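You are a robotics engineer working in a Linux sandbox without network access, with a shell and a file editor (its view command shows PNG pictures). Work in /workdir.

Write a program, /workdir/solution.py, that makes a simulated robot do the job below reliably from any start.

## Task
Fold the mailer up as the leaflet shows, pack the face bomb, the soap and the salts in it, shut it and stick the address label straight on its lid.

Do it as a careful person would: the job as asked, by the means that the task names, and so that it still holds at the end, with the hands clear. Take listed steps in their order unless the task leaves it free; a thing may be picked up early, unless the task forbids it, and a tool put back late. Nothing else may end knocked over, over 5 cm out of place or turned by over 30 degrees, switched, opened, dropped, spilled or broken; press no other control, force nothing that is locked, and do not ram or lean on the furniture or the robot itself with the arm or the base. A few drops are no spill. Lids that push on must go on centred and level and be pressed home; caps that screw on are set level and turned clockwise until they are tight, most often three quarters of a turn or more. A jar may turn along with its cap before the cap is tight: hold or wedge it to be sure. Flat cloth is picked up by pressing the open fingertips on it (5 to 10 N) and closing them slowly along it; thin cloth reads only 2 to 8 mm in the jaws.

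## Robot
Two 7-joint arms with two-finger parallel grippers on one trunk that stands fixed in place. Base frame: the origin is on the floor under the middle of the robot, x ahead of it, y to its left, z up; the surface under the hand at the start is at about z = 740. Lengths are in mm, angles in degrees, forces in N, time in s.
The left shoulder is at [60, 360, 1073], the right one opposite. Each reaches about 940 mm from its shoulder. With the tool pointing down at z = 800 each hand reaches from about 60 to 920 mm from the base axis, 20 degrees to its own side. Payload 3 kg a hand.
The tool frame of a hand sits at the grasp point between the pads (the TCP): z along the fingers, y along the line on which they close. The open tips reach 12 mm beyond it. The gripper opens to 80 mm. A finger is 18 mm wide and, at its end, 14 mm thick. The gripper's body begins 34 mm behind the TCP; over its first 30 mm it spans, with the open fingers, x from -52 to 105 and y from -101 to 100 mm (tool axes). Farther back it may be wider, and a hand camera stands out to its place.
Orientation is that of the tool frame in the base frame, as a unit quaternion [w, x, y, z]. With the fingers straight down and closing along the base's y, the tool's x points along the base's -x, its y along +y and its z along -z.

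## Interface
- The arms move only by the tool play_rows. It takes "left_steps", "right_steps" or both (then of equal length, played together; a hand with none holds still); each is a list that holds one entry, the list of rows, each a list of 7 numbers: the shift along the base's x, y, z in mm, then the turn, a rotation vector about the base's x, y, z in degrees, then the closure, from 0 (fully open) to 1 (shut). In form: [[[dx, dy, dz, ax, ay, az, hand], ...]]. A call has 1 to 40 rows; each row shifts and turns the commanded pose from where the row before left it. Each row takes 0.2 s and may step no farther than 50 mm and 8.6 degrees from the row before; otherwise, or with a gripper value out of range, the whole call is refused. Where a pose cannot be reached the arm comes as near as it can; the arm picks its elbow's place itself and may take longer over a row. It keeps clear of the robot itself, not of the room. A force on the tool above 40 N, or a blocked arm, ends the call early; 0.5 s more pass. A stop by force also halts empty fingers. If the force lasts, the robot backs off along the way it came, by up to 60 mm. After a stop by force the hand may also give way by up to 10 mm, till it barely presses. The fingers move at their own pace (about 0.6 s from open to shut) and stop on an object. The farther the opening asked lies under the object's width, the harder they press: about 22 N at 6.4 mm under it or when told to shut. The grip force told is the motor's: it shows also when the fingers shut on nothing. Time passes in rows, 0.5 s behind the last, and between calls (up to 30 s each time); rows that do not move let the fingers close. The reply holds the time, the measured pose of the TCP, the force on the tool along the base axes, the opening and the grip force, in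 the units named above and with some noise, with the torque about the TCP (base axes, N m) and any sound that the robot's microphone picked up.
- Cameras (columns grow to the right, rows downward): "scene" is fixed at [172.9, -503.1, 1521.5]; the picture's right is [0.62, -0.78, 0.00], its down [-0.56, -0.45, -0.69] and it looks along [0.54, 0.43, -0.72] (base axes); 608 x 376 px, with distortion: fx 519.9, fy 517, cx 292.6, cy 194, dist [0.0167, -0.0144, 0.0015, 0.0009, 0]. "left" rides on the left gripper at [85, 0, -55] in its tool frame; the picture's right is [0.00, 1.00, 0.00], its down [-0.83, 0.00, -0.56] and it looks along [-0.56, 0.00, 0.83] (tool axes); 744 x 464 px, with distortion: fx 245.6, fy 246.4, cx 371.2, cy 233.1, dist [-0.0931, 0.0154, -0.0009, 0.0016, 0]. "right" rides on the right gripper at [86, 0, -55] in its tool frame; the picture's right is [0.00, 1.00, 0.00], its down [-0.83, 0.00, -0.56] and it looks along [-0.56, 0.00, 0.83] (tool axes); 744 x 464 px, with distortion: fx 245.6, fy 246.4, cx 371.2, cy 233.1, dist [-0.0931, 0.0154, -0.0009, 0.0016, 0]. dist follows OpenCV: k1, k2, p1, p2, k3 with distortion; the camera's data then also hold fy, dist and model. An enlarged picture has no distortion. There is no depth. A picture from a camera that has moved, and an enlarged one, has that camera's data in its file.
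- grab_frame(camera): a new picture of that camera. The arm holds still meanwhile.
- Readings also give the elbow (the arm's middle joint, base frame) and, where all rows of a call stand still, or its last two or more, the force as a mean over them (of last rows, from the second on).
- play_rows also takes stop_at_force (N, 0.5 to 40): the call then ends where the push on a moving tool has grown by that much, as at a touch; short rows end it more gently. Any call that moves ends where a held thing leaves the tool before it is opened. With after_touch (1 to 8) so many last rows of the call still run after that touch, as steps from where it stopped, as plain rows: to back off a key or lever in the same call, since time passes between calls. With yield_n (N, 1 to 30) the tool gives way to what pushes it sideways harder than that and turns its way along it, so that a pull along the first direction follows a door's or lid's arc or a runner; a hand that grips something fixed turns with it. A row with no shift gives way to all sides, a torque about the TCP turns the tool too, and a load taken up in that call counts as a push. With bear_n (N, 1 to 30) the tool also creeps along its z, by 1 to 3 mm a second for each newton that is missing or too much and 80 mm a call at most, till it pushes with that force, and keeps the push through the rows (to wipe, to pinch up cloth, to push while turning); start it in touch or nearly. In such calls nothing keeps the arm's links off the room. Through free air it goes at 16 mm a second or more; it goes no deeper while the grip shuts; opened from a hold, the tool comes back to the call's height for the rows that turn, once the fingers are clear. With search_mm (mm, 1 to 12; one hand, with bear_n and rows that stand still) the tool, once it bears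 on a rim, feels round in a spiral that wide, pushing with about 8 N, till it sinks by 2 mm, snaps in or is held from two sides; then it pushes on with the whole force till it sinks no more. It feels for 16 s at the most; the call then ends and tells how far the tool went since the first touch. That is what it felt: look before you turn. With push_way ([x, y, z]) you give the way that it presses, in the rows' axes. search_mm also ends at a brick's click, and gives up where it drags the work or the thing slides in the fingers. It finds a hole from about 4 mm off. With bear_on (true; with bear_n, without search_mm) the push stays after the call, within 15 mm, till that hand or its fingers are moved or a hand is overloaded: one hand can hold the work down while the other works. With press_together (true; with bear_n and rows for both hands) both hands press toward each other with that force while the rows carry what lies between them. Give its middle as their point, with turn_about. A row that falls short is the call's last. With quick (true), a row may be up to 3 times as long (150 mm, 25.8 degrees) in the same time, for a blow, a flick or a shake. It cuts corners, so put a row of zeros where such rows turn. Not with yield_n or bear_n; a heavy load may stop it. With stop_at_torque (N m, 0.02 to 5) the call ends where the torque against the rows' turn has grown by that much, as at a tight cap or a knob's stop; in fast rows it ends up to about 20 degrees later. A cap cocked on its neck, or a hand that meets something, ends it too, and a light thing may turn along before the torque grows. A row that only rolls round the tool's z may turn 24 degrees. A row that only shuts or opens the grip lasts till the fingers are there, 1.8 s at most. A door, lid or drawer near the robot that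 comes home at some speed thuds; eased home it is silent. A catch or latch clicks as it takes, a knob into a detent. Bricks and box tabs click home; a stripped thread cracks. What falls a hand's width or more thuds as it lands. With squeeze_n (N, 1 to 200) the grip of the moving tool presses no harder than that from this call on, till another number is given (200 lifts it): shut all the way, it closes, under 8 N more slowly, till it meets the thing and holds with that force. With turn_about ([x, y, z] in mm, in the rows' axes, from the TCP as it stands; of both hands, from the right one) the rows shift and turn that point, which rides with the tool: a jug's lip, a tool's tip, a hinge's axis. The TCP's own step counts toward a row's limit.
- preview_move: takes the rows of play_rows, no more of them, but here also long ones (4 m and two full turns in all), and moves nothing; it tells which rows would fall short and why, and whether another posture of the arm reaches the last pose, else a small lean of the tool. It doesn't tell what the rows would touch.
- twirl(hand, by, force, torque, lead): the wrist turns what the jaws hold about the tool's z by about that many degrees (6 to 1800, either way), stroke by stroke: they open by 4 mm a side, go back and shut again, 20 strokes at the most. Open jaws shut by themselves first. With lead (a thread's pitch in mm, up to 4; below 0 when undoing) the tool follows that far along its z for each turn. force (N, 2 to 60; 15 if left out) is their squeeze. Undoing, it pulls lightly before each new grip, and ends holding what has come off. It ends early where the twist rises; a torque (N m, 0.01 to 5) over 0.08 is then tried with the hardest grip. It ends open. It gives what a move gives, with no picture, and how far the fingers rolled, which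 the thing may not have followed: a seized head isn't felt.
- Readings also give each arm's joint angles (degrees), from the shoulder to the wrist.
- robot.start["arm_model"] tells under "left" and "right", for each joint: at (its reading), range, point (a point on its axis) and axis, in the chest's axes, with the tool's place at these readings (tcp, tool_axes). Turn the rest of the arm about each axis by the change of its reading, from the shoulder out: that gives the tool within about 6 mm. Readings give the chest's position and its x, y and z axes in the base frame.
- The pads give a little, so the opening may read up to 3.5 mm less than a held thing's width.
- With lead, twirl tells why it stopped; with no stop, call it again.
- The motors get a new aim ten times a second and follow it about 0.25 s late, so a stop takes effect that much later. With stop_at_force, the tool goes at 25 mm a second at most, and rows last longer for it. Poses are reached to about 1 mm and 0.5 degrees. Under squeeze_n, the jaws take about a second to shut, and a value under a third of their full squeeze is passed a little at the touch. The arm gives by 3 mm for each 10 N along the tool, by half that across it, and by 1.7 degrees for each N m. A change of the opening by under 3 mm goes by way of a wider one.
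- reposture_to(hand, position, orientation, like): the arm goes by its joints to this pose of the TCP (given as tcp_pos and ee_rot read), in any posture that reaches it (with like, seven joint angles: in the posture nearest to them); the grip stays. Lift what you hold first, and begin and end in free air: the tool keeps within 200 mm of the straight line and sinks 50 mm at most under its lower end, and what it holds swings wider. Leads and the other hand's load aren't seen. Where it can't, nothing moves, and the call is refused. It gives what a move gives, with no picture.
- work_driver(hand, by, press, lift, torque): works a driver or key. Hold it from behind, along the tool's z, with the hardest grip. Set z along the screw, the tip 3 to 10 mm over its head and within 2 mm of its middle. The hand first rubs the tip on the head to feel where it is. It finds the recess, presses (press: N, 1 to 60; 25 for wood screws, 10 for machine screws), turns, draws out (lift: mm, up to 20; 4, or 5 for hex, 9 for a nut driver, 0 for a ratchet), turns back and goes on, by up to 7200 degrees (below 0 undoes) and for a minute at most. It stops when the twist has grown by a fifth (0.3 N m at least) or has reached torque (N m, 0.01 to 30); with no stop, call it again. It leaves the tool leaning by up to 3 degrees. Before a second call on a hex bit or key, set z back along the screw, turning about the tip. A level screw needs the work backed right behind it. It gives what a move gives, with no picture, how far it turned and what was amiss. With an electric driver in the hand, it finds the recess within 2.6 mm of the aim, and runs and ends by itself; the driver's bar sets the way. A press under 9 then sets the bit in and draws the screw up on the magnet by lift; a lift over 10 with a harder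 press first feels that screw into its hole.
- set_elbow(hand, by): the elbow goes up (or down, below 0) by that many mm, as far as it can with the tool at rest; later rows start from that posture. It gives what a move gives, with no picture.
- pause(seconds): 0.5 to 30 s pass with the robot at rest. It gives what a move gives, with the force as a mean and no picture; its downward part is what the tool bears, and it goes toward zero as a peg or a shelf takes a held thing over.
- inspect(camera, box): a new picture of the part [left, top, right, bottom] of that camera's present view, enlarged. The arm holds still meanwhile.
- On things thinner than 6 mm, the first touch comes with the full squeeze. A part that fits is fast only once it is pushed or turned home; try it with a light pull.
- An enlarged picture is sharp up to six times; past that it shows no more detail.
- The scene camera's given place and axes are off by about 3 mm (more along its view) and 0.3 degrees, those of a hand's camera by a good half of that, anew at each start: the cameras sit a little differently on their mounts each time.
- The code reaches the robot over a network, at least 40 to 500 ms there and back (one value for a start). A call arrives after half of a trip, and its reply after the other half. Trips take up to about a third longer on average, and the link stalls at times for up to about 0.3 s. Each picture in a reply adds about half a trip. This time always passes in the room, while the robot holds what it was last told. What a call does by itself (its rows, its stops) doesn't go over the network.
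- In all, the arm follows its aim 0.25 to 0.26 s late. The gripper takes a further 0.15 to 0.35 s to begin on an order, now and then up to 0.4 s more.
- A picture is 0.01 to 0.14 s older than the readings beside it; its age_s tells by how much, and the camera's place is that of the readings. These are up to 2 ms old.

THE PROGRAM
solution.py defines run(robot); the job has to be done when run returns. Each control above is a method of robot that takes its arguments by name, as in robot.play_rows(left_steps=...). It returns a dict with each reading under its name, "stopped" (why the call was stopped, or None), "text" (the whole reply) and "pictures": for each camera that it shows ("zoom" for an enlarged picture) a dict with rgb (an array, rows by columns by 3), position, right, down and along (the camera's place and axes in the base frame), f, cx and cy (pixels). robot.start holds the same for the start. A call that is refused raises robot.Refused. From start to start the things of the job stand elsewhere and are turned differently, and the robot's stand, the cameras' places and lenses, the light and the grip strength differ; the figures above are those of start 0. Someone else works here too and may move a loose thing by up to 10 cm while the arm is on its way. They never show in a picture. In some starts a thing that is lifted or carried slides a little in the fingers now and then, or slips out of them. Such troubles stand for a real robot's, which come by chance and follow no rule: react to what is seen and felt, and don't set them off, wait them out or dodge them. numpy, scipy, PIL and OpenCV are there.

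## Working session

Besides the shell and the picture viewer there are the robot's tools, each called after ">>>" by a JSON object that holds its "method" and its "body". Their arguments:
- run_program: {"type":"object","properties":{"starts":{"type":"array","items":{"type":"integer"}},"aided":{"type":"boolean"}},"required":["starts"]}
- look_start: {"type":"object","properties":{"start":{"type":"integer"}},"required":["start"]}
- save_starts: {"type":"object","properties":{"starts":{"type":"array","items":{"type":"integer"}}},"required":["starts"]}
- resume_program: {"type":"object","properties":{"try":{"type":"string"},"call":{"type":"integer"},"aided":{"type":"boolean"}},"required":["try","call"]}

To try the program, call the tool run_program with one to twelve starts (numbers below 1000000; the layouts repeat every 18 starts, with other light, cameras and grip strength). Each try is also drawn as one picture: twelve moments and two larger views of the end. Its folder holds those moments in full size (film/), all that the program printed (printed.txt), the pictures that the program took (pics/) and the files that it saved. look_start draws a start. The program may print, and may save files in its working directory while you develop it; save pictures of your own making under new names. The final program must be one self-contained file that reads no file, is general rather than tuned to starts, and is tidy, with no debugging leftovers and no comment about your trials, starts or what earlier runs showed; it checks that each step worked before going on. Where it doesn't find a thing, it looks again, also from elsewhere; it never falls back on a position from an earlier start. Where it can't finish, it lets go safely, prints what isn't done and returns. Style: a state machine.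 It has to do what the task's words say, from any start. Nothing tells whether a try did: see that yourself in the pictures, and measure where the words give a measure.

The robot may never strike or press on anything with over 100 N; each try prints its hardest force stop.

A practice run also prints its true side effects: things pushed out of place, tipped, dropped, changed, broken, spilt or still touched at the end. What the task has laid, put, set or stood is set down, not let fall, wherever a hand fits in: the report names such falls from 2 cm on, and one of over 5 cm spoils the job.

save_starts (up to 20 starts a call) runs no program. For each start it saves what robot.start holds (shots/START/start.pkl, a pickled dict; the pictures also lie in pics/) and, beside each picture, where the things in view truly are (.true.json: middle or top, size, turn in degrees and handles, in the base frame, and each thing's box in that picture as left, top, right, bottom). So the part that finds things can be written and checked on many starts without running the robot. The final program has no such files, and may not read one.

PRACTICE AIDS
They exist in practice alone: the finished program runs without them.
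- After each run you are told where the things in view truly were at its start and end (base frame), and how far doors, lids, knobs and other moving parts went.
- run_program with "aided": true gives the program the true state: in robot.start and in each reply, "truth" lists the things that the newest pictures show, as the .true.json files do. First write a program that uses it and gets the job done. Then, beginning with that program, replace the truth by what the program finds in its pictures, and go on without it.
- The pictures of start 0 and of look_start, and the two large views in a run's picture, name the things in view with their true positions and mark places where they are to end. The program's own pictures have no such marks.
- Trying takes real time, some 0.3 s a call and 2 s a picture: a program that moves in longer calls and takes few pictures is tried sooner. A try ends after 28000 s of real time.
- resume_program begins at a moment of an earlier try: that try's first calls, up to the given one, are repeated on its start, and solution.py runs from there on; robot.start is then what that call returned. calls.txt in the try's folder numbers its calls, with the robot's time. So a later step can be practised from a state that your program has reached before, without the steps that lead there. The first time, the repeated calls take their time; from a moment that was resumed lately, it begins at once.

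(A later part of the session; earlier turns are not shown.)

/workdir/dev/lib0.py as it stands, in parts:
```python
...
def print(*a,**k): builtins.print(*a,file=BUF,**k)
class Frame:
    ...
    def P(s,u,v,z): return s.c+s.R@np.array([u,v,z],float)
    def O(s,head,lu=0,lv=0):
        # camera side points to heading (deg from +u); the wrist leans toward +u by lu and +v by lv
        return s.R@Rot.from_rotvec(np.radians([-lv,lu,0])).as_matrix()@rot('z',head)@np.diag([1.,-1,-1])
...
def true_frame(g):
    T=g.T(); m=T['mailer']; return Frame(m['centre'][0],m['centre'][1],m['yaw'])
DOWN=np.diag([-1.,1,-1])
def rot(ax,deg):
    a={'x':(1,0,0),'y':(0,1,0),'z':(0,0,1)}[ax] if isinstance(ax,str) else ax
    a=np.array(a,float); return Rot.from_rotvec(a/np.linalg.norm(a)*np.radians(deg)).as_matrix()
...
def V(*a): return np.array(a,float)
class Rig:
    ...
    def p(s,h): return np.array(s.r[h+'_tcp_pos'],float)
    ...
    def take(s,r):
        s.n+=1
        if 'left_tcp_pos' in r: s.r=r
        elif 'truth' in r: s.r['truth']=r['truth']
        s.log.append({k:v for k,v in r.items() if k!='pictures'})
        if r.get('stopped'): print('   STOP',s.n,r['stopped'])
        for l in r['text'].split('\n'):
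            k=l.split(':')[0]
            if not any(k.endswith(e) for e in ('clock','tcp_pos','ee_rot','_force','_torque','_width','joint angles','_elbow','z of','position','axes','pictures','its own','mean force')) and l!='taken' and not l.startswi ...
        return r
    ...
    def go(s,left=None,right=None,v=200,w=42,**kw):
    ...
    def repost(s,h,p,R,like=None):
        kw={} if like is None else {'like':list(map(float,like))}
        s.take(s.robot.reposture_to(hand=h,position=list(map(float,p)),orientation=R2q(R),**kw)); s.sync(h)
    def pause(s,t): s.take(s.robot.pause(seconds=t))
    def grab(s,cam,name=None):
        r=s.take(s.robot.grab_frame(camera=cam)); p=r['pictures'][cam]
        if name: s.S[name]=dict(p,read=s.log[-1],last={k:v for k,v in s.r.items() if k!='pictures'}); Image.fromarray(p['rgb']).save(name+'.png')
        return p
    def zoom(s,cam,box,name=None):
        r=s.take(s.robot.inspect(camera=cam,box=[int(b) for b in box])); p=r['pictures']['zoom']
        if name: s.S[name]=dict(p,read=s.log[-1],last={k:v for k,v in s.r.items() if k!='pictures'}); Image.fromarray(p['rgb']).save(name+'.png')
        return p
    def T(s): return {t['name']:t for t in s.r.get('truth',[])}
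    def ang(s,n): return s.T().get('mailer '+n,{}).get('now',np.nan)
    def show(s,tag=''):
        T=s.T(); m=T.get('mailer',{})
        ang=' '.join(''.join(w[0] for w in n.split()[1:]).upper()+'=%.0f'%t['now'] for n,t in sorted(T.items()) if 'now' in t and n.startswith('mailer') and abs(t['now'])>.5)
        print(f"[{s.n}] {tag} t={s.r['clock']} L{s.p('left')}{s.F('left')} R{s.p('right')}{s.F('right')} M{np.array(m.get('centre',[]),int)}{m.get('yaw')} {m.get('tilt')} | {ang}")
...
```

```bash
cd /workdir/dev && cat > e3.py <<'E'
W=(None,None,None,3)
def main(g):
    M=true_frame(g)
    R=M.O(90,0,35)
    g.go(right=[(M.P(0,-20,100),R,70),(M.P(0,-20,22),R,70)],left=[(M.P(30,-128,100),M.O(-90),0)]); g.show('above')
    g.grab('left')
    g.go(right=[(M.P(0,-20,7),)],v=20); g.show('press')
    L,w,c,pre=M.O(-90),0,V(-8.7,0,12.2),4.5
    off=L@c; z0=0.4
    def at(a,out=0,d=None):
        t=np.radians(a)
        if a<=90:
            r=58-pre*np.interp(a,[40,60],[1,0])
            if d is None: d=np.interp(a,[50,80],[0,8])
            return (M.P(30,-54-r*np.cos(t)-1.5*np.sin(t)-out,z0+1.5+r*np.sin(t)-1.5*np.cos(t)-d)-off,L,w)
        return (M.P(30,-54-50*np.cos(t)-1.5*np.sin(t)-out,z0+1.5+50*np.sin(t)-1.5*np.cos(t))-off,L,w)
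    g.go([(at(0,10)[0]+V(0,0,20),L,w)]); g.go([at(0,10),W],v=30); g.show('down')
    g.go([at(0),W],v=10); g.show('in')
    a0=0
    for a in (5,10,15,20,25,30,40,50):
        g.go([at(x) for x in np.linspace(a0,a,4)[1:]]+[W],v=25); g.show('a%d'%a); a0=a
        if a>5 and g.ang('front wall')<3: return
    g.go([at(50,40),W]); g.show('free'); g.pause(3); g.show()
    g.go(right=[(M.P(0,-20,22),),(M.P(0,50,22),)]); g.go(right=[(M.P(0,50,7),)],v=30)
    L=M.O(-90,0,-25);off=L@c
    for top in (70,90,110,130,150):
        a0=g.ang('front wall')
        g.go([at(a0,10,10)]+[at(x,0,10) for x in np.linspace(a0,top,7)]+[W],v=50); g.show('top%d'%top)
        for x in (top-8,top-16,top-24): g.go([at(x,0,10),W],v=50); g.show('  back')
        g.go([at(top-45,5,10),W],v=50); g.show('free')
    g.pause(10);g.show()
    g.pause(20);g.show()
E
./mk lib0.py e3.py
```

```text
(no output)
```

>>> {"method": "run_program", "body": {"starts": [12], "aided": true}}

```text
start 12: the program ran to its end; ended at 20 s after 9 calls; force stops 0; side effects: order box is still touched; order box back is still touched; picture: runs/011_start12/film.png
truly, at the start (base frame, mm): mailer middle [636.0, -55.0, 741.0], turned -176.0 degrees; face bomb middle [535.0, 331.0, 756.0], turned 130.0 degrees; mailer inside top [636.0, -59.0, 743.0], turned -176.0 degrees; soap middle [547.0, 247.0, 754.0], turned -172.0 degrees; salts middle [560.0, 163.0, 755.0], turned -172.0 degrees; address label middle [655.0, -390.0, 815.0], turned -110.0 degrees; mailer right lid wing middle [539.0, -227.0, 741.0], turned to 0.0 degrees (shut 90.0, open 0.0); mailer right back ear middle [523.0, -144.0, 741.0], turned to 0.0 degrees (shut 90.0, open 0.0); mailer lid middle [647.0, -219.0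, 741.0], turned to -0.0 degrees (shut 90.0, open 0.0); mailer tuck flap middle [652.0, -296.0, 741.0], turned to -0.0 degrees (shut 90.0, open 0.0); mailer back wall middle [641.0, -138.0, 741.0], turned to -0.0 degrees (shut 90.0, open 0.0); label feeder middle [695.0, -404.0, 777.0], turned -110.0 degrees; mailer right outer wall middle [508.0, -63.0, 741.0], turned to -0.0 degrees (shut 90.0, open 0.0); order pan middle [547.0, 247.0, 745.0], turned -172.0 degrees; mailer right wall top middle [476.0, -66.0, 741.0], turned to 0.0 degrees (shut 90.0, open 0.0); mailer right inner wall middle [444.0, -68.0, 741.0], turned to 0.0 degrees (shut 90.0, open 0.0)
truly, at the end (base frame, mm): mailer middle [637.0, -56.0, 741.0], turned -176.0 degrees; face bomb middle [535.0, 331.0, 756.0], turned 130.0 degrees; mailer inside top [637.0, -60.0, 743.0], turned -176.0 degrees; soap middle [547.0, 247.0, 754.0], turned -172.0 degrees; salts middle [560.0, 163.0, 755.0], turned -172.0 degrees; mailer front wall middle [631.0, 27.0, 741.0], turned to 0.0 degrees (shut 90.0, open 0.0); mailer right front ear middle [513.0, 17.0, 742.0], turned to 0.0 degrees (shut 90.0, open 0.0); mailer back wall middle [643.0, -139.0, 741.0], turned to -0.0 degrees (shut 90.0, open 0.0); mailer left outer wall middle [764.0, -47.0, 742.0], turned to 0.1 degrees (shut 90.0, open 0.0); mailer right outer wall middle [510.0, -65.0, 741.0], turned to 0.0 degrees (shut 90.0, open 0.0); mailer left front ear middle [749.0, 34.0, 741.0], turned to 0.0 degrees (shut 90.0, open 0.0); mailer left back ear middle [761.0, -129.0, 742.0], turned to 0.0 degrees (shut 90.0, open 0.0); mailer right back ear middle [525.0, -146.0, 742.0], turned to 0.0 degrees (shut 90.0, open 0.0); mailer left wall top middle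 [796.0, -44.0, 742.0], turned to -0.0 degrees (shut 90.0, open 0.0); mailer right wall top middle [478.0, -67.0, 742.0], turned to -0.0 degrees (shut 90.0, open 0.0); mailer left inner wall middle [828.0, -42.0, 742.0], turned to -0.0 degrees (shut 90.0, open 0.0)
truly, parts that move: mailer right lid wing turns from 90 (shut) to 0 (open) degrees: 0 at the start, 0 to 0 on the way, 0 at the end; mailer right back ear turns from 90 (shut) to 0 (open) degrees: 0 at the start, 0 to 0 on the way, 0 at the end; mailer lid turns from 90 (shut) to 0 (open) degrees: -0 at the start, -0 to -0 on the way, -0 at the end; mailer tuck flap turns from 90 (shut) to 0 (open) degrees: -0 at the start, -0 to -0 on the way, -0 at the end; mailer back wall turns from 90 (shut) to 0 (open) degrees: -0 at the start, -0 to -0 on the way, -0 at the end; mailer right outer wall turns from 90 (shut) to 0 (open) degrees: -0 at the start, -0 to -0 on the way, 0 at the end; mailer right wall top turns from 90 (shut) to 0 (open) degrees: 0 at the start, 0 to 0 on the way, -0 at the end; mailer right inner wall turns from 90 (shut) to 0 (open) degrees: 0 at the start, 0 to 0 on the way, 0 at the end
```

```bash
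cd /workdir; ./last
```

```text
/workdir/runs/011_start12
[1] above t=3.7 L[597.3  71.8 841. ][ 0.7  0.9 -0.3] R[634.2 -34.  762.3][-0.2  0.9 -0.3] M[636 -55 741]-176.0 0 | 
[3] press t=6.2 L[596.3  71.6 841.6][-0.7  0.   0.2] R[634.6 -33.9 757.8][-7.9  0.7 24.6] M[636 -55 741]-176.0 0 | 
[5] down t=10.0 L[596.8  69.1 754.3][0.  0.  0.2] R[634.8 -33.9 757.8][-7.1 -0.  24.9] M[636 -55 741]-176.0 0 | 
[6] in t=12.8 L[598.4  62.7 753.2][-0.2  8.8  0.4] R[635.8 -34.9 757.7][-5.  -0.7 23.9] M[637 -55 741]-176.0 0 | 
[7] a5 t=15.0 L[598.8  62.3 757. ][ 0.7  7.9 -1. ] R[635.8 -35.  757.7][-5.4 -1.5 24.4] M[637 -56 741]-176.0 0 | FW=4
[8] a10 t=17.1 L[598.3  62.  760.7][ 0.5  7.8 -1.1] R[635.9 -35.1 757.7][-5.  -1.4 24.6] M[637 -56 741]-176.0 0 | FW=7
[9] a15 t=19.3 L[597.7  57.1 767.4][-0.1  2.4 -0.6] R[636.  -35.3 757.7][-4.9 -1.3 24.3] M[637 -56 741]-176.0 0 | 
```

```bash
cd /workdir/dev && python3 - <<'E'
s=open('e3.py').read()
a=s.index("    g.go([(at(0,10)[0]+V");b=s.index("    g.go([at(50,40),W])")
s=s[:a]+"""    for pre,z0 in ((4.5,-0.3),(7,-0.3),(9,-0.3)):
        g.go([(at(0,10)[0]+V(0,0,20),L,w)]); g.go([at(0,10),W],v=30); g.show('down')
        g.go([at(0),W],v=10); g.show('in')
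        g.go([at(x) for x in np.linspace(0,50,11)[1:]]+[W],v=30); g.show('a50')
        if g.ang('front wall')>20: break
    else: return
"""+s[b:]
open('e3.py','w').write(s)
E
./mk lib0.py e3.py
```

```text
(no output)
```

>>> {"method": "run_program", "body": {"starts": [12], "aided": true}}

```text
start 12: the program ran to its end; ended at 128 s after 42 calls; force stops 0; side effects: order box is still touched; order box front is still touched; order box lid is still touched; picture: runs/012_start12/film.png
truly, at the start (base frame, mm): mailer middle [636.0, -55.0, 741.0], turned -176.0 degrees; face bomb middle [535.0, 331.0, 756.0], turned 130.0 degrees; mailer inside top [636.0, -59.0, 743.0], turned -176.0 degrees; soap middle [547.0, 247.0, 754.0], turned -172.0 degrees; salts middle [560.0, 163.0, 755.0], turned -172.0 degrees; address label middle [655.0, -390.0, 815.0], turned -110.0 degrees; mailer right lid wing middle [539.0, -227.0, 741.0], turned to 0.0 degrees (shut 90.0, open 0.0); mailer right back ear middle [523.0, -144.0, 741.0], turned to 0.0 degrees (shut 90.0, open 0.0); mailer lid middle [647.0, -219.0, 741.0], turned to -0.0 degrees (shut 90.0, open 0.0); mailer tuck flap middle [652.0, -296.0, 741.0], turned to -0.0 degrees (shut 90.0, open 0.0); mailer back wall middle [641.0, -138.0, 741.0], turned to -0.0 degrees (shut 90.0, open 0.0); label feeder middle [695.0, -404.0, 777.0], turned -110.0 degrees; mailer right outer wall middle [508.0, -63.0, 741.0], turned to -0.0 degrees (shut 90.0, open 0.0); order pan middle [547.0, 247.0, 745.0], turned -172.0 degrees; mailer right wall top middle [476.0, -66.0, 741.0], turned to 0.0 degrees (shut 90.0, open 0.0); mailer right inner wall middle [444.0, -68.0, 741.0], turned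 to 0.0 degrees (shut 90.0, open 0.0)
truly, at the end (base frame, mm): mailer middle [640.0, -58.0, 741.0], turned -176.0 degrees; face bomb middle [535.0, 331.0, 756.0], turned 130.0 degrees; mailer inside top [640.0, -62.0, 743.0], turned -176.0 degrees; soap middle [547.0, 247.0, 754.0], turned -172.0 degrees; salts middle [561.0, 156.0, 755.0], turned -172.0 degrees; mailer back wall middle [646.0, -141.0, 741.0], turned to 0.0 degrees (shut 90.0, open 0.0); mailer front wall middle [636.0, -7.0, 770.0], turned to 96.1 degrees (shut 90.0, open 0.0); mailer right front ear middle [518.0, -13.0, 769.0], turned to -5.6 degrees (shut 90.0, open 0.0); mailer lid middle [652.0, -222.0, 741.0], turned to -0.0 degrees (shut 90.0, open 0.0); mailer right back ear middle [528.0, -148.0, 742.0], turned to 0.1 degrees (shut 90.0, open 0.0); mailer left back ear middle [764.0, -131.0, 742.0], turned to 0.1 degrees (shut 90.0, open 0.0); mailer right outer wall middle [513.0, -67.0, 742.0], turned to 0.2 degrees (shut 90.0, open 0.0); mailer left outer wall middle [767.0, -49.0, 742.0], turned to 0.1 degrees (shut 90.0, open 0.0); mailer right wall top middle [480.0, -70.0, 742.0], turned to -0.0 degrees (shut 90.0, open 0.0); mailer left front ear middle [754.0, 4.0, 769.0], turned to -5.6 degrees (shut 90.0, open 0.0); mailer left wall top middle [799.0, -46.0, 742.0], turned to -0.0 degrees (shut 90.0, open 0.0)
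truly, parts that move: mailer right lid wing turns from 90 (shut) to 0 (open) degrees: 0 at the start, 0 to 0 on the way, 0 at the end; mailer right back ear turns from 90 (shut) to 0 (open) degrees: 0 at the start, 0 to 0.1 on the way, 0.1 at the end; mailer lid turns from 90 (shut) to 0 (open) degrees: -0 at the start, -0 to -0 on the way, -0 at the end; mailer tuck flap turns from 90 (shut) to 0 (open) degrees: -0 at the start, -0 to -0 on the way, -0 at the end; mailer back wall turns from 90 (shut) to 0 (open) degrees: -0 at the start, -0 to 2.7 on the way, 0 at the end; mailer right outer wall turns from 90 (shut) to 0 (open) degrees: -0 at the start, -0 to 0.5 on the way, 0.2 at the end; mailer right wall top turns from 90 (shut) to 0 (open) degrees: 0 at the start, 0 to 0 on the way, -0 at the end; mailer right inner wall turns from 90 (shut) to 0 (open) degrees: 0 at the start, 0 to 0 on the way, 0 at the end
```

```bash
cd /workdir; ./last
```

```text
/workdir/runs/012_start12
[1] above t=3.7 L[597.1  71.9 841.7][ 0.8  0.9 -0.4] R[634.3 -34.  762.6][ 0.1  0.9 -0.2] M[636 -55 741]-176.0 0 | 
[3] press t=6.2 L[596.1  71.8 842.3][-0.7  0.   0.2] R[634.6 -33.9 757.8][-6.7  0.2 24.7] M[636 -54 741]-176.0 0 | 
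[5] down t=10.0 L[597.   69.1 754. ][-0.1 -0.2  0.2] R[634.7 -33.9 757.8][-6.9  0.2 24.8] M[636 -54 741]-176.0 0 | 
[6] in t=12.8 L[598.3  62.6 752.9][-0.6  8.2  0.7] R[635.7 -34.9 757.7][-5.  -0.8 23.7] M[637 -56 741]-176.0 0 | 
[7] a50 t=16.4 L[598.6  42.4 795.6][ 0.   0.1 -0.1] R[636.4 -35.7 757.7][-3.9 -2.2 24.4] M[638 -56 741]-176.0 0 | FW=1
[9] down t=20.1 L[596.5  66.7 752.9][0.3 0.2 0.1] R[636.5 -35.7 757.7][-3.  -2.6 24.1] M[638 -56 741]-176.0 0 | FW=1
[10] in t=22.9 L[598.   61.  752.2][-2.8 12.5  2.6] R[636.7 -36.  757.7][-2.5 -3.  24. ] M[638 -57 741]-176.0 0 | FW=1
[11] a50 t=26.4 L[599.4  43.8 794.2][ 0.2  5.1 -0.7] R[636.9 -36.5 757.6][-2.7 -3.2 24.1] M[638 -57 741]-176.0 0 | FW=47
[12] free t=28.4 L[595.6  81.  795.1][-0.1  0.1 -0.3] R[636.9 -36.5 757.6][-2.8 -3.6 23.8] M[638 -57 741]-176.0 0 | FW=20
[13]  t=32.4 L[595.6  81.  795.1][-0.1 -0.1 -0. ] R[637.  -36.5 757.6][-2.5 -3.5 24. ] M[638 -57 741]-176.0 0 | FW=20
[16] top70 t=39.8 L[600.2  31.5 792.7][ 0.5  4.1 -0.5] R[ 640.4 -104.   757.9][-6.7 -0.9 25.1] M[638 -57 744]-176.0 3 | BW=3 FW=58
[17]   back t=41.6 L[599.7  37.3 788.9][ 0.1  2.6 -0.9] R[ 640.5 -104.   757.9][-6.3 -0.5 24.8] M[639 -58 744]-176.0 3 | BW=3 FW=51
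[18]   back t=43.4 L[599.3  42.6 783.3][-0.4  1.9 -1.2] R[ 640.6 -104.   757.9][-6.  -0.5 24.8] M[639 -58 743]-176.0 2 | BW=2 FW=45
[19]   back t=45.2 L[598.6  47.5 776.1][-0.3  1.2 -0.7] R[ 640.6 -103.9  757.7][-5.7 -0.4 24.3] M[639 -57 742]-176.0 0 | FW=40
[20] free t=47.4 L[597.8  60.8 760.7][ 0.2 -1.1  3. ] R[ 640.7 -103.9  757.6][-5.   0.1 23.7] M[639 -57 741]-176.0 0 | FW=28
[21] top90 t=51.8 L[601.4  12.4 797.6][ 0.   4.4 -0.1] R[ 640.9 -104.1  757.8][-5.1 -0.3 24.4] M[639 -58 743]-176.0 2 | BW=2 FW=84
[22]   back t=53.6 L[600.7  19.3 796.3][-0.1  2.9 -0.5] R[ 640.9 -104.3  758. ][-4.5 -0.6 24.4] M[639 -58 743]-176.0 1 | BW=2 FW=75
[23]   back t=55.3 L[599.1  26.  794.2][-0.4  1.8 -0.8] R[ 640.9 -104.3  758. ][-4.2 -0.3 24. ] M[639 -58 742]-176.0 1 | BW=1 FW=67
[24]   back t=57.1 L[599.1  33.4 791. ][-0.   1.4 -1.3] R[ 640.9 -104.3  757.9][-4.5 -0.1 23.8] M[639 -58 742]-176.0 0 | FW=60
[25] free t=59.2 L[598.   52.1 775.4][-0.1  0.2 -0.1] R[ 641.  -104.3  757.8][-4.5 -0.3 23.7] M[639 -58 741]-176.0 0 | FW=42
[26] top110 t=63.7 L[602.7  -4.9 795.9][-0.   3.1 -0.1] R[ 641.1 -104.4  757.9][-4.4 -0.5 23.6] M[639 -58 742]-176.0 1 | BW=1 FW=106
[27]   back t=65.4 L[602.3   1.1 798. ][-0.4  2.6 -0.2] R[ 641.2 -104.4  757.8][-3.8 -0.  23.6] M[639 -58 742]-176.0 0 | FW=98
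[28]   back t=67.2 L[601.5   7.8 798.6][-0.   2.3  0.4] R[ 641.2 -104.4  757.8][-3.6 -0.2 23.2] M[639 -58 742]-176.0 0 | FW=91
[29]   back t=69.0 L[601.9  14.7 795.5][ 0.   2.  -0.3] R[ 641.3 -104.4  757.9][-3.6 -0.2 23.3] M[639 -58 742]-176.0 0 | FW=82
[30] free t=71.1 L[598.3  39.7 790.4][0.1 0.3 0.1] R[ 641.3 -104.4  757.8][-3.6 -0.6 23.3] M[639 -58 741]-176.0 0 | FW=55
[31] top130 t=75.7 L[604.3 -21.5 790. ][1.3 2.4 2.4] R[ 641.4 -104.4  757.8][-3.5 -0.3 23.5] M[640 -58 741]-176.0 0 | FW=126
[32]   back t=77.5 L[603.1 -15.5 792.9][0.6 2.2 1.7] R[ 641.4 -104.5  757.8][-3.5 -0.1 23.1] M[640 -58 741]-176.0 0 | FW=119
[33]   back t=79.3 L[602.5  -8.4 795.3][-0.8  2.2  0.5] R[ 641.4 -104.5  757.8][-3.  -0.5 23.2] M[640 -58 742]-176.0 0 | FW=110
[34]   back t=81.1 L[602.3  -2.8 797.2][-0.4  1.7  0.3] R[ 641.4 -104.5  757.9][-3.   0.1 23.1] M[640 -58 741]-176.0 0 | FW=103
[35] free t=83.3 L[600.2  20.3 797.2][0.1 0.5 0.1] R[ 641.7 -104.4  757.7][-3.3 -0.4 23. ] M[640 -58 741]-176.0 0 | FW=76
[36] top150 t=88.1 L[604.  -32.2 779.2][-4.3  5.6 10.8] R[ 641.7 -104.4  757.8][-2.  -0.2 22.9] M[640 -58 741]-176.0 0 | FW=144 LFE=-19 RFE=-19
[37]   back t=89.9 L[603.8 -29.6 782.4][-0.5  0.8  4. ] R[ 641.8 -104.4  757.8][-2.6 -0.2 23. ] M[640 -58 741]-176.0 0 | FW=139 LFE=-11 RFE=-11
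[38]   back t=91.7 L[602.9 -24.4 785.9][0.6 1.1 2.9] R[ 641.8 -104.4  757.8][-2.4 -0.3 22.9] M[640 -58 741]-176.0 0 | FW=132 LFE=-6 RFE=-6
[39]   back t=93.4 L[603.3 -18.5 789.7][-0.9  1.8  1.2] R[ 641.8 -104.4  757.8][-2.7 -0.2 23.1] M[640 -58 741]-176.0 0 | FW=123 LFE=-6 RFE=-6
[40] free t=95.5 L[602.4   3.1 798.3][0.  1.3 0.1] R[ 641.8 -104.5  757.8][-2.7 -0.4 23.2] M[640 -58 741]-176.0 0 | FW=96 LFE=-6 RFE=-6
[41]  t=106.5 L[602.4   3.  798.3][-0.1  1.1  0.1] R[ 641.9 -104.5  757.8][-2.6 -0.5 23.2] M[640 -58 741]-176.0 0 | FW=96 LFE=-6 RFE=-6
[42]  t=127.5 L[602.4   3.  798.3][-0.1  1.   0.1] R[ 642.  -104.5  757.8][-2.4 -0.4 23. ] M[640 -58 741]-176.0 0 | FW=96 LFE=-6 RFE=-6
```

```bash
cd /workdir/dev
cat > e1.py <<'E'
def main(g):
    g.go(right=[(V(605,70,1200),DOWN,80)],left=[(V(480,400,1000),None,0)])
    R0=rot('x',-90)@DOWN
    g.repost('left',V(570,0,880),R0); print(g.r['left_joint angles'],g.p('left'))
    g.zoom('right',[250,0,550,187],'az')
    g.go(left=[(None,R0@rot('z',90),0)]); print(g.r['left_joint angles'],g.p('left'))
    g.zoom('right',[250,0,550,187],'bz')
    g.go(right=[(V(550,-200,950),DOWN,0)])
    g.repost('left',V(550,200,900),DOWN,like=[0,0,0,130,0,50,0])
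    def gap(name,L,R,dz=0,dx=0):
        g.go(left=[(V(550+dx,150,900+dz),L,0)],right=[(V(550,-150,900),R,0)],v=250)
        g.go(right=[(V(550,-100,900),R,0)])
        r=g.robot.preview_move(left_steps=[[[0,-6,0,0,0,0,1]]*40])
        print(name,r['text'][:420])
    gap('end to end',DOWN,DOWN)
    L=rot('z',-90)@DOWN;R=rot('z',90)@DOWN
    gap('back to back',L,R)
    gap('lean20',rot('x',-20)@L,rot('x',20)@R)
    gap('lean20 dx60',rot('x',-20)@L,rot('x',20)@R,0,60)
    gap('lean50',rot('x',-50)@L,rot('x',50)@R)
E
./mk lib0.py e1.py
```

```text
(no output)
```

>>> {"method": "run_program", "body": {"starts": [0], "aided": true}}

```text
start 0: the program ran to its end; ended at 30 s after 22 calls; force stops 0; side effects: none; picture: runs/013_start0/film.png
truly, at the start (base frame, mm): mailer middle [547.0, -43.0, 741.0], turned -97.0 degrees; face bomb middle [840.0, 215.0, 756.0], turned 36.0 degrees; mailer inside top [551.0, -43.0, 743.0], turned -97.0 degrees; soap middle [755.0, 209.0, 754.0], turned 94.0 degrees; salts middle [670.0, 203.0, 755.0], turned 94.0 degrees; address label middle [653.0, -374.0, 815.0], turned -83.0 degrees; mailer left inner wall middle [568.0, 147.0, 741.0], turned to 0.0 degrees (shut 90.0, open 0.0); mailer right outer wall middle [532.0, -170.0, 741.0], turned to -0.0 degrees (shut 90.0, open 0.0); mailer right wall top middle [529.0, -202.0, 741.0], turned to 0.0 degrees (shut 90.0, open 0.0); mailer right back ear middle [614.0, -170.0, 741.0], turned to 0.0 degrees (shut 90.0, open 0.0); mailer left front ear middle [479.0, 84.0, 741.0], turned to -0.0 degrees (shut 90.0, open 0.0); mailer right inner wall middle [525.0, -233.0, 741.0], turned to 0.0 degrees (shut 90.0, open 0.0); mailer left wall top middle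 [565.0, 116.0, 741.0], turned to 0.0 degrees (shut 90.0, open 0.0); mailer left outer wall middle [561.0, 84.0, 741.0], turned to -0.0 degrees (shut 90.0, open 0.0); mailer right front ear middle [452.0, -152.0, 741.0], turned to -0.0 degrees (shut 90.0, open 0.0); mailer right lid wing middle [698.0, -169.0, 741.0], turned to 0.0 degrees (shut 90.0, open 0.0)
truly, at the end (base frame, mm): mailer middle [547.0, -43.0, 741.0], turned -97.0 degrees; face bomb middle [840.0, 215.0, 756.0], turned 36.0 degrees; mailer inside top [551.0, -43.0, 743.0], turned -97.0 degrees; soap middle [755.0, 209.0, 754.0], turned 94.0 degrees; salts middle [670.0, 203.0, 755.0], turned 94.0 degrees; address label middle [653.0, -374.0, 815.0], turned -83.0 degrees; mailer left inner wall middle [568.0, 147.0, 741.0], turned to 0.0 degrees (shut 90.0, open 0.0); mailer left wall top middle [565.0, 116.0, 741.0], turned to 0.0 degrees (shut 90.0, open 0.0); mailer left outer wall middle [561.0, 84.0, 741.0], turned to -0.0 degrees (shut 90.0, open 0.0); mailer right outer wall middle [532.0, -170.0, 741.0], turned to -0.0 degrees (shut 90.0, open 0.0); mailer back wall middle [629.0, -52.0, 741.0], turned to -0.0 degrees (shut 90.0, open 0.0); mailer right back ear middle [614.0, -170.0, 741.0], turned to 0.0 degrees (shut 90.0, open 0.0); mailer left front ear middle [479.0, 84.0, 741.0], turned to -0.0 degrees (shut 90.0, open 0.0); mailer right wall top middle [529.0, -202.0, 741.0], turned to 0.0 degrees (shut 90.0, open 0.0); mailer front wall middle [464.0, -34.0, 741.0], turned to 0.0 degrees (shut 90.0, open 0.0); mailer right front ear middle [452.0, -152.0, 741.0], turned to -0.0 degrees (shut 90.0, open 0.0)
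truly, parts that move: mailer left inner wall turns from 90 (shut) to 0 (open) degrees: 0 at the start, 0 to 0 on the way, 0 at the end; mailer right outer wall turns from 90 (shut) to 0 (open) degrees: -0 at the start, -0 to -0 on the way, -0 at the end; mailer right wall top turns from 90 (shut) to 0 (open) degrees: 0 at the start, 0 to 0 on the way, 0 at the end; mailer right back ear turns from 90 (shut) to 0 (open) degrees: 0 at the start, 0 to 0 on the way, 0 at the end; mailer left front ear turns from 90 (shut) to 0 (open) degrees: -0 at the start, -0 to -0 on the way, -0 at the end; mailer right inner wall turns from 90 (shut) to 0 (open) degrees: 0 at the start, 0 to 0 on the way, 0 at the end; mailer left wall top turns from 90 (shut) to 0 (open) degrees: 0 at the start, 0 to 0 on the way, 0 at the end; mailer left outer wall turns from 90 (shut) to 0 (open) degrees: -0 at the start, -0 to -0 on the way, -0 at the end
```

```bash
cd /workdir; d=$(ls -d runs/* | sort -V | tail -1); cat $d/out.txt; cat > /tmp/o2.py <<E
import pickle,numpy as np,cv2
from scipy.spatial.transform import Rotation as Rot
S=pickle.load(open('/workdir/$d/S.pkl','rb'))['S']
def proj(p,P):
    d=P-p['position'];z=d@p['along'];return np.stack([p['cx']+p['f']*(d@p['right'])/z,p['cy']+p.get('fy',p['f'])*(d@p['down'])/z],-1)
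outs=[]
for n,ax in(('az',0),('bz',1)):
    p=S[n];q=p['last']['left_ee_rot'];R=Rot.from_quat([*q[1:],q[0]]).as_matrix();c=np.array(p['last']['left_tcp_pos'])
    print(R.T@(p['position']-c))
    k=3;us=np.arange(-140,140,1/k);vs=np.arange(-300,20,1/k);uu,vv=np.meshgrid(us,vs)
    q=proj(p,c+uu[...,None]*R[:,ax]+vv[...,None]*R[:,2]).astype(np.float32)
    out=cv2.remap(p['rgb'],q[...,0],q[...,1],cv2.INTER_CUBIC);o=out.copy()
    for u in range(-140,140,20):
        x=int((u+140)*k);cv2.line(o,(x,0),(x,o.shape[0]),(0,0,255),1);cv2.putText(out,str(u),(x+2,14),0,.45,(255,0,0),1)
    for v in range(-300,20,20):
        y=int((v+300)*k);cv2.line(o,(0,y),(o.shape[1],y),(0,0,255),1);cv2.putText(out,str(v),(2,y-2),0,.45,(255,0,0),1)
    outs.append(cv2.addWeighted(out,.75,o,.25,0))
cv2.imwrite('/workdir/pics/m.png',np.hstack(outs)[...,::-1])
E
python3 /tmp/o2.py
```

```text
[-22.0, 49.5, 43.7, 116.2, 86.5, 57.3, -68.4] [570.    0.7 880.1]
[-22.8, 50.2, 44.7, 116.1, 85.9, 56.2, -158.3] [570.4   0.3 879.1]
end to end left hand would fall short: row 27, 28, 29, 30, 31, 32, 33, 34, 35, 36, 37, 38, 39, 40 (row 27: the arm would meet the other arm; short by 4.0 mm and 0.0 degrees; no clear posture reaches the last pose from here)
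back to back left hand would fall short: row 27, 28, 29, 30, 31, 32, 33, 34, 35, 36, 37, 38, 39, 40 (row 27: the arm would meet the other arm; short by 6.0 mm and 0.0 degrees; no clear posture reaches the last pose from here; it does with the tool turned by [-30.0, 0.0, 0.0] degrees about the base axes)
lean20 every row is in reach
lean20 dx60 every row is in reach
lean50 every row is in reach
[  50.14181626 -374.2359033   -67.54181626]
[-374.86370047  -50.8502363   -69.7497637 ]
```

View /workdir/pics/m.png

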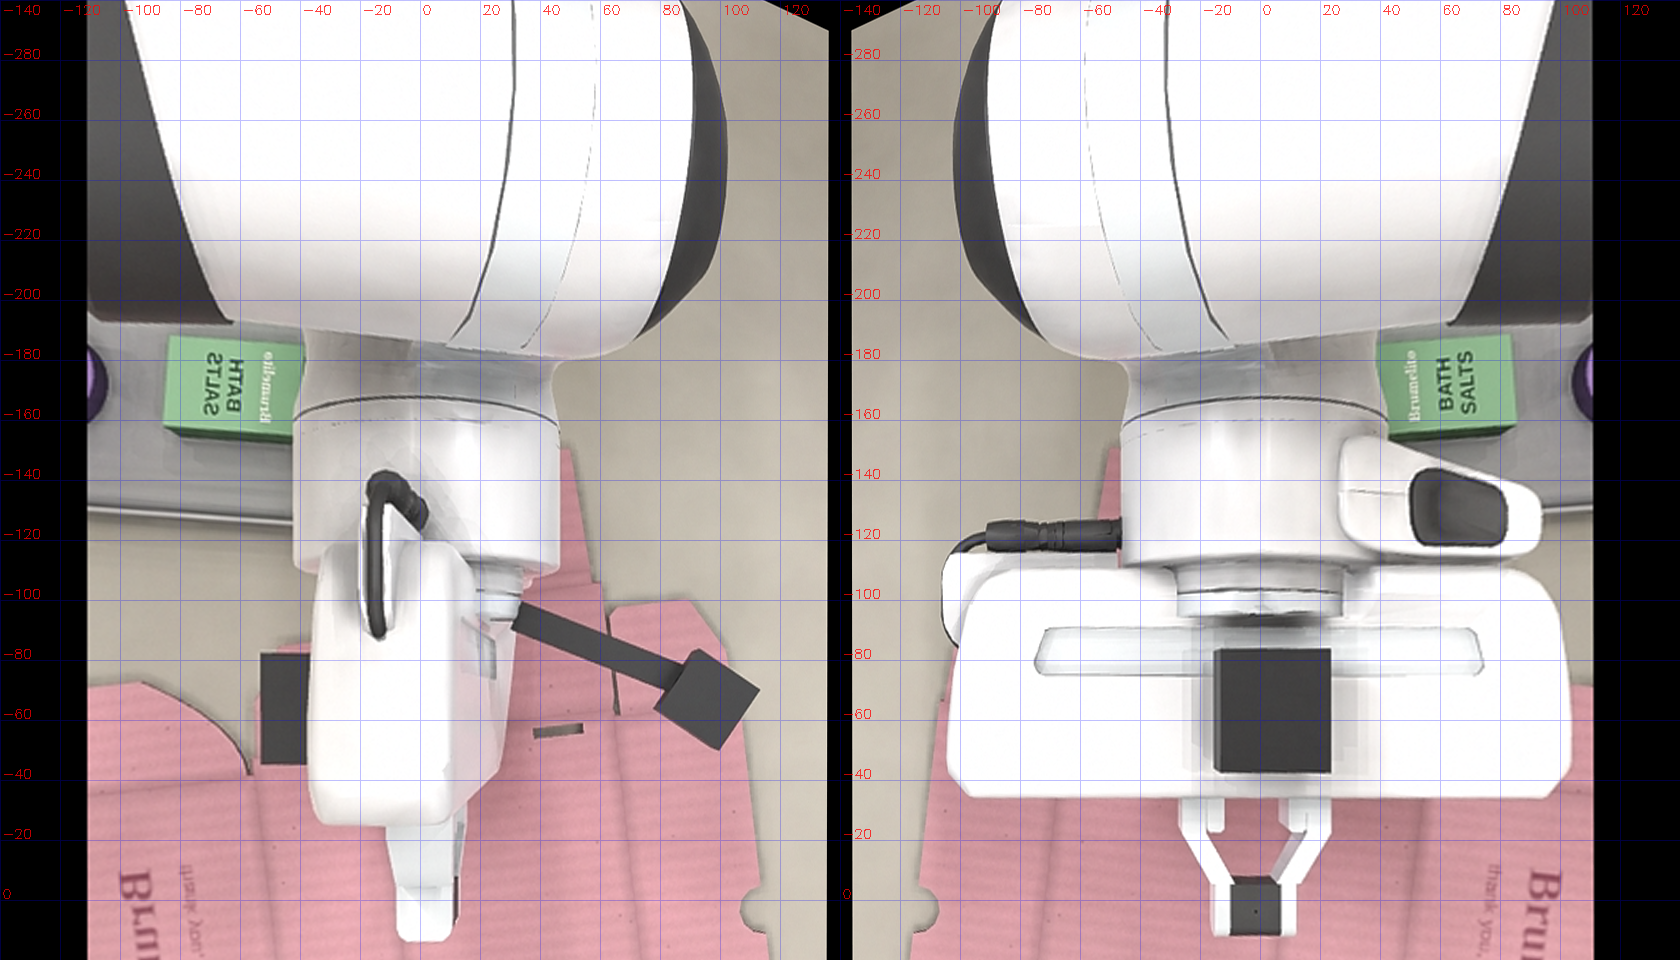

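```bash
cd /workdir/dev
cat > e4.py <<'E'
W=(None,None,None,3)
def main(g):
    g.grab('left')
    M=true_frame(g); g.cmd['left'][2]=0; g.cmd['right'][2]=70
    R=M.O(90,0,28)
    g.go(right=[(M.P(0,-20,22),R),(M.P(0,100,22),)]); g.go(right=[(M.P(0,100,7),)],v=30)
    L,w,c=M.O(-90,0,-10),0,V(-8.7,0,12.2); off=L@c
    def at(a,out=0):
        t=np.radians(a)
        return (M.P(25,-54-48*np.cos(t)-1.5*np.sin(t)-out,1.5+48*np.sin(t)-1.5*np.cos(t))-off,L,w)
    g.go([at(10,25)]+[at(x,10) for x in range(10,90,10)],v=60)
    for top,hold in ((125,0),(125,0),(125,15),(145,0),(160,0),(175,0),(185,0)):
        g.go([at(x) for x in np.linspace(80,top,7)]+[W],v=60)
        if hold: g.pause(hold)
        g.show('top%d'%top)
        g.go([at(x) for x in np.linspace(top,70,7)]+[at(70,15),W],v=80); g.show('free')
    g.pause(10);g.show()
    for back in (60,30):
        off=L@V(8.7,0,12.2)
        g.go([(g.cmd['left'][0]+V(0,0,40),),(at(110)[0]+V(0,0,30),),at(110)]+[at(x,-3) for x in np.linspace(100,back,6)]+[W],v=80); g.show('back')
        g.go([at(x,-3) for x in np.linspace(back,110,6)]+[W],v=80); g.show('free')
    g.zoom('scene',[230,130,400,250],'s')
E
./mk lib0.py e4.py
```

```text
(no output)
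```

>>> {"method": "resume_program", "body": {"try": "012_start12", "call": 13, "aided": true}}

```text
start 12: the program ran to its end; ended at 131 s after 25 calls; force stops 2, the hardest at 40 N; side effects: order box is still touched; picture: runs/014_start12/film.png
truly, at the start (base frame, mm): mailer middle [636.0, -55.0, 741.0], turned -176.0 degrees; face bomb middle [535.0, 331.0, 756.0], turned 130.0 degrees; mailer inside top [636.0, -59.0, 743.0], turned -176.0 degrees; soap middle [547.0, 247.0, 754.0], turned -172.0 degrees; salts middle [560.0, 163.0, 755.0], turned -172.0 degrees; address label middle [655.0, -390.0, 815.0], turned -110.0 degrees; mailer right lid wing middle [539.0, -227.0, 741.0], turned to 0.0 degrees (shut 90.0, open 0.0); mailer right back ear middle [523.0, -144.0, 741.0], turned to 0.0 degrees (shut 90.0, open 0.0); mailer lid middle [647.0, -219.0, 741.0], turned to -0.0 degrees (shut 90.0, open 0.0); mailer tuck flap middle [652.0, -296.0, 741.0], turned to -0.0 degrees (shut 90.0, open 0.0); mailer back wall middle [641.0, -138.0, 741.0], turned to -0.0 degrees (shut 90.0, open 0.0); label feeder middle [695.0, -404.0, 777.0], turned -110.0 degrees; mailer right outer wall middle [508.0, -63.0, 741.0], turned to -0.0 degrees (shut 90.0, open 0.0); order pan middle [547.0, 247.0, 745.0], turned -172.0 degrees; mailer right wall top middle [476.0, -66.0, 741.0], turned to 0.0 degrees (shut 90.0, open 0.0); mailer right inner wall middle [444.0, -68.0, 741.0], turned to 0.0 degrees (shut 90.0, open 0.0)
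truly, at the end (base frame, mm): mailer middle [638.0, -63.0, 742.0], turned -175.0 degrees; face bomb middle [535.0, 331.0, 756.0], turned 130.0 degrees; mailer inside top [639.0, -67.0, 743.0], turned -175.0 degrees; soap middle [547.0, 247.0, 754.0], turned -172.0 degrees; salts middle [560.0, 163.0, 755.0], turned -172.0 degrees; mailer back wall middle [645.0, -146.0, 742.0], turned to 0.0 degrees (shut 90.0, open 0.0); mailer front wall middle [632.0, 18.0, 751.0], turned to 20.1 degrees (shut 90.0, open 0.0); mailer right front ear middle [514.0, 8.0, 751.0], turned to 0.0 degrees (shut 90.0, open 0.0); mailer lid middle [651.0, -227.0, 742.0], turned to 0.1 degrees (shut 90.0, open 0.0); mailer right outer wall middle [511.0, -73.0, 742.0], turned to 0.1 degrees (shut 90.0, open 0.0); mailer left back ear middle [763.0, -135.0, 742.0], turned to 0.0 degrees (shut 90.0, open 0.0); mailer right back ear middle [526.0, -154.0, 742.0], turned to 0.0 degrees (shut 90.0, open 0.0); mailer left outer wall middle [765.0, -53.0, 742.0], turned to 0.2 degrees (shut 90.0, open 0.0); mailer right wall top middle [479.0, -75.0, 742.0], turned to -0.0 degrees (shut 90.0, open 0.0); mailer left front ear middle [750.0, 26.0, 751.0], turned to 0.0 degrees (shut 90.0, open 0.0); mailer left wall top middle [798.0, -50.0, 742.0], turned to -0.0 degrees (shut 90.0, open 0.0)
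truly, parts that move: mailer right lid wing turns from 90 (shut) to 0 (open) degrees: 0 at the start, 0 to 0.2 on the way, 0.2 at the end; mailer right back ear turns from 90 (shut) to 0 (open) degrees: 0 at the start, 0 to 0.1 on the way, 0 at the end; mailer lid turns from 90 (shut) to 0 (open) degrees: -0 at the start, -0 to 0.1 on the way, 0.1 at the end; mailer tuck flap turns from 90 (shut) to 0 (open) degrees: -0 at the start, -0 to -0 on the way, -0 at the end; mailer back wall turns from 90 (shut) to 0 (open) degrees: -0 at the start, -0 to -0 on the way, 0 at the end; mailer right outer wall turns from 90 (shut) to 0 (open) degrees: -0 at the start, -0 to 0.2 on the way, 0.1 at the end; mailer right wall top turns from 90 (shut) to 0 (open) degrees: 0 at the start, 0 to 0 on the way, -0 at the end; mailer right inner wall turns from 90 (shut) to 0 (open) degrees: 0 at the start, 0 to 0 on the way, 0 at the end
```

```bash
cd /workdir; ./last
```

```text
/workdir/runs/014_start12
   STOP 2 stopped in row 2 (right hand): the force on the tool passed its limit at 40 N (the readings are from after the stop); the commanded pose is now the measured one
   > 2 stops so far: 1, the hardest at 40 N
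   STOP 3 stopped in row 16 (right hand): the force on the tool passed its limit at 40 N (the readings are from after the stop); the commanded pose is now the measured one
   > 3 stops so far: 2, the hardest at 40 N
   > 4 stops so far: 2, the hardest at 40 N
   > 5 stops so far: 2, the hardest at 40 N
[5] top125 t=45.1 L[609.5 -20.3 792.2][-0.  -0.   0.3] R[ 642.5 -110.   758.1][-0.4 -0.2  0.2] M[637 -63 741]-176.0 0 | FW=20
   > 6 stops so far: 2, the hardest at 40 N
[6] free t=48.3 L[605.3  38.9 796.6][-0.   0.3 -0.2] R[ 642.5 -109.9  758.2][ 0.1 -0.1  0.2] M[637 -63 741]-176.0 0 | FW=20
   > 7 stops so far: 2, the hardest at 40 N
[7] top125 t=51.5 L[609.3 -20.2 793.2][-0.   0.1  0.1] R[ 642.5 -110.   758.1][-0.1  0.   0.5] M[637 -63 741]-176.0 0 | FW=20
   > 8 stops so far: 2, the hardest at 40 N
[8] free t=54.7 L[605.3  37.5 796.2][0.2 0.4 0.1] R[ 642.5 -110.   758.1][ 0.2 -0.   0.2] M[637 -63 741]-176.0 0 | FW=20
   > 9 stops so far: 2, the hardest at 40 N
   > 10 stops so far: 2, the hardest at 40 N
[10] top125 t=73.8 L[610.6 -21.4 792.4][-0.   0.   0.1] R[ 642.5 -109.9  758.1][-0.  -0.   0.2] M[637 -63 741]-176.0 0 | FW=20
   > 11 stops so far: 2, the hardest at 40 N
[11] free t=77.0 L[605.7  37.4 797. ][-0.1  0.2 -0. ] R[ 642.5 -109.7  758.1][0.  0.2 0.3] M[637 -63 741]-176.0 0 | FW=20
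   > 12 stops so far: 2, the hardest at 40 N
[12] top145 t=80.2 L[610.1 -32.3 781.5][-0.1  0.1  0.2] R[ 642.5 -110.   758.1][-0.1 -0.2  0.1] M[637 -63 741]-176.0 0 | FW=20
   > 13 stops so far: 2, the hardest at 40 N
[13] free t=83.3 L[606.   37.8 796.2][0.  0.2 0.1] R[ 642.5 -109.7  758.1][-0.1 -0.1  0.4] M[638 -63 741]-176.0 0 | FW=20
   > 14 stops so far: 2, the hardest at 40 N
[14] top160 t=86.5 L[610.7 -38.4 769.1][0.1 0.1 0. ] R[ 642.5 -110.   758.1][-0.1  0.   0.4] M[638 -63 741]-176.0 0 | FW=20
   > 15 stops so far: 2, the hardest at 40 N
[15] free t=89.7 L[605.8  37.3 796.5][0.2 0.1 0.2] R[ 642.5 -109.9  758.1][ 0.1 -0.2  0.3] M[638 -63 741]-176.0 0 | FW=20
   > 16 stops so far: 2, the hardest at 40 N
[16] top175 t=94.1 L[611.9 -42.2 757.4][ 0.2 -0.3 -0.1] R[ 642.5 -110.   758.1][-0.1 -0.   0.4] M[638 -63 742]-176.0 0 | FW=20
   > 17 stops so far: 2, the hardest at 40 N
[17] free t=97.3 L[606.   37.4 796.2][0.1 0.1 0.2] R[ 642.5 -109.9  758.1][ 0.   0.2 -0.1] M[638 -63 741]-176.0 0 | FW=20
   > 18 stops so far: 2, the hardest at 40 N
[18] top185 t=101.7 L[613.1 -42.8 756.6][-2.8  3.  13.1] R[ 642.3 -109.9  758.3][-0.1  0.3  0.1] M[638 -63 741]-176.0 0 | FW=20
   > 19 stops so far: 2, the hardest at 40 N
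[19] free t=104.9 L[605.6  36.7 795.1][-0.  -0.  -0.3] R[ 642.6 -109.7  758.1][ 0.2 -0.1  0.3] M[638 -63 741]-175.0 0 | FW=20
   > 20 stops so far: 2, the hardest at 40 N
[20]  t=115.8 L[605.6  36.7 795.2][ 0.1  0.  -0.1] R[ 642.6 -109.7  758.1][0.1 0.1 0.3] M[638 -63 741]-175.0 0 | FW=20
   > 21 stops so far: 2, the hardest at 40 N
[21] back t=120.6 L[607.3  10.7 795. ][-0.   0.1  0.1] R[ 642.6 -110.1  758.2][0.  0.1 0.2] M[638 -63 741]-175.0 0 | FW=20
   > 22 stops so far: 2, the hardest at 40 N
[22] free t=123.4 L[610.6 -29.9 800.6][ 0.2  0.1 -0. ] R[ 642.6 -110.1  758.2][ 0.3 -0.2  0.1] M[638 -63 741]-175.0 0 | FW=20
   > 23 stops so far: 2, the hardest at 40 N
[23] back t=127.4 L[607.1  26.6 776.7][ 0.3 -0.1  0.2] R[ 642.7 -110.   758.2][ 0.  -0.1  0.1] M[638 -63 741]-175.0 0 | FW=20
   > 24 stops so far: 2, the hardest at 40 N
[24] free t=130.2 L[610.2 -30.1 798.9][ 0.5 -0.1  0. ] R[ 642.6 -110.2  758.2][-0.2 -0.  -0.2] M[638 -63 742]-175.0 0 | FW=20
```

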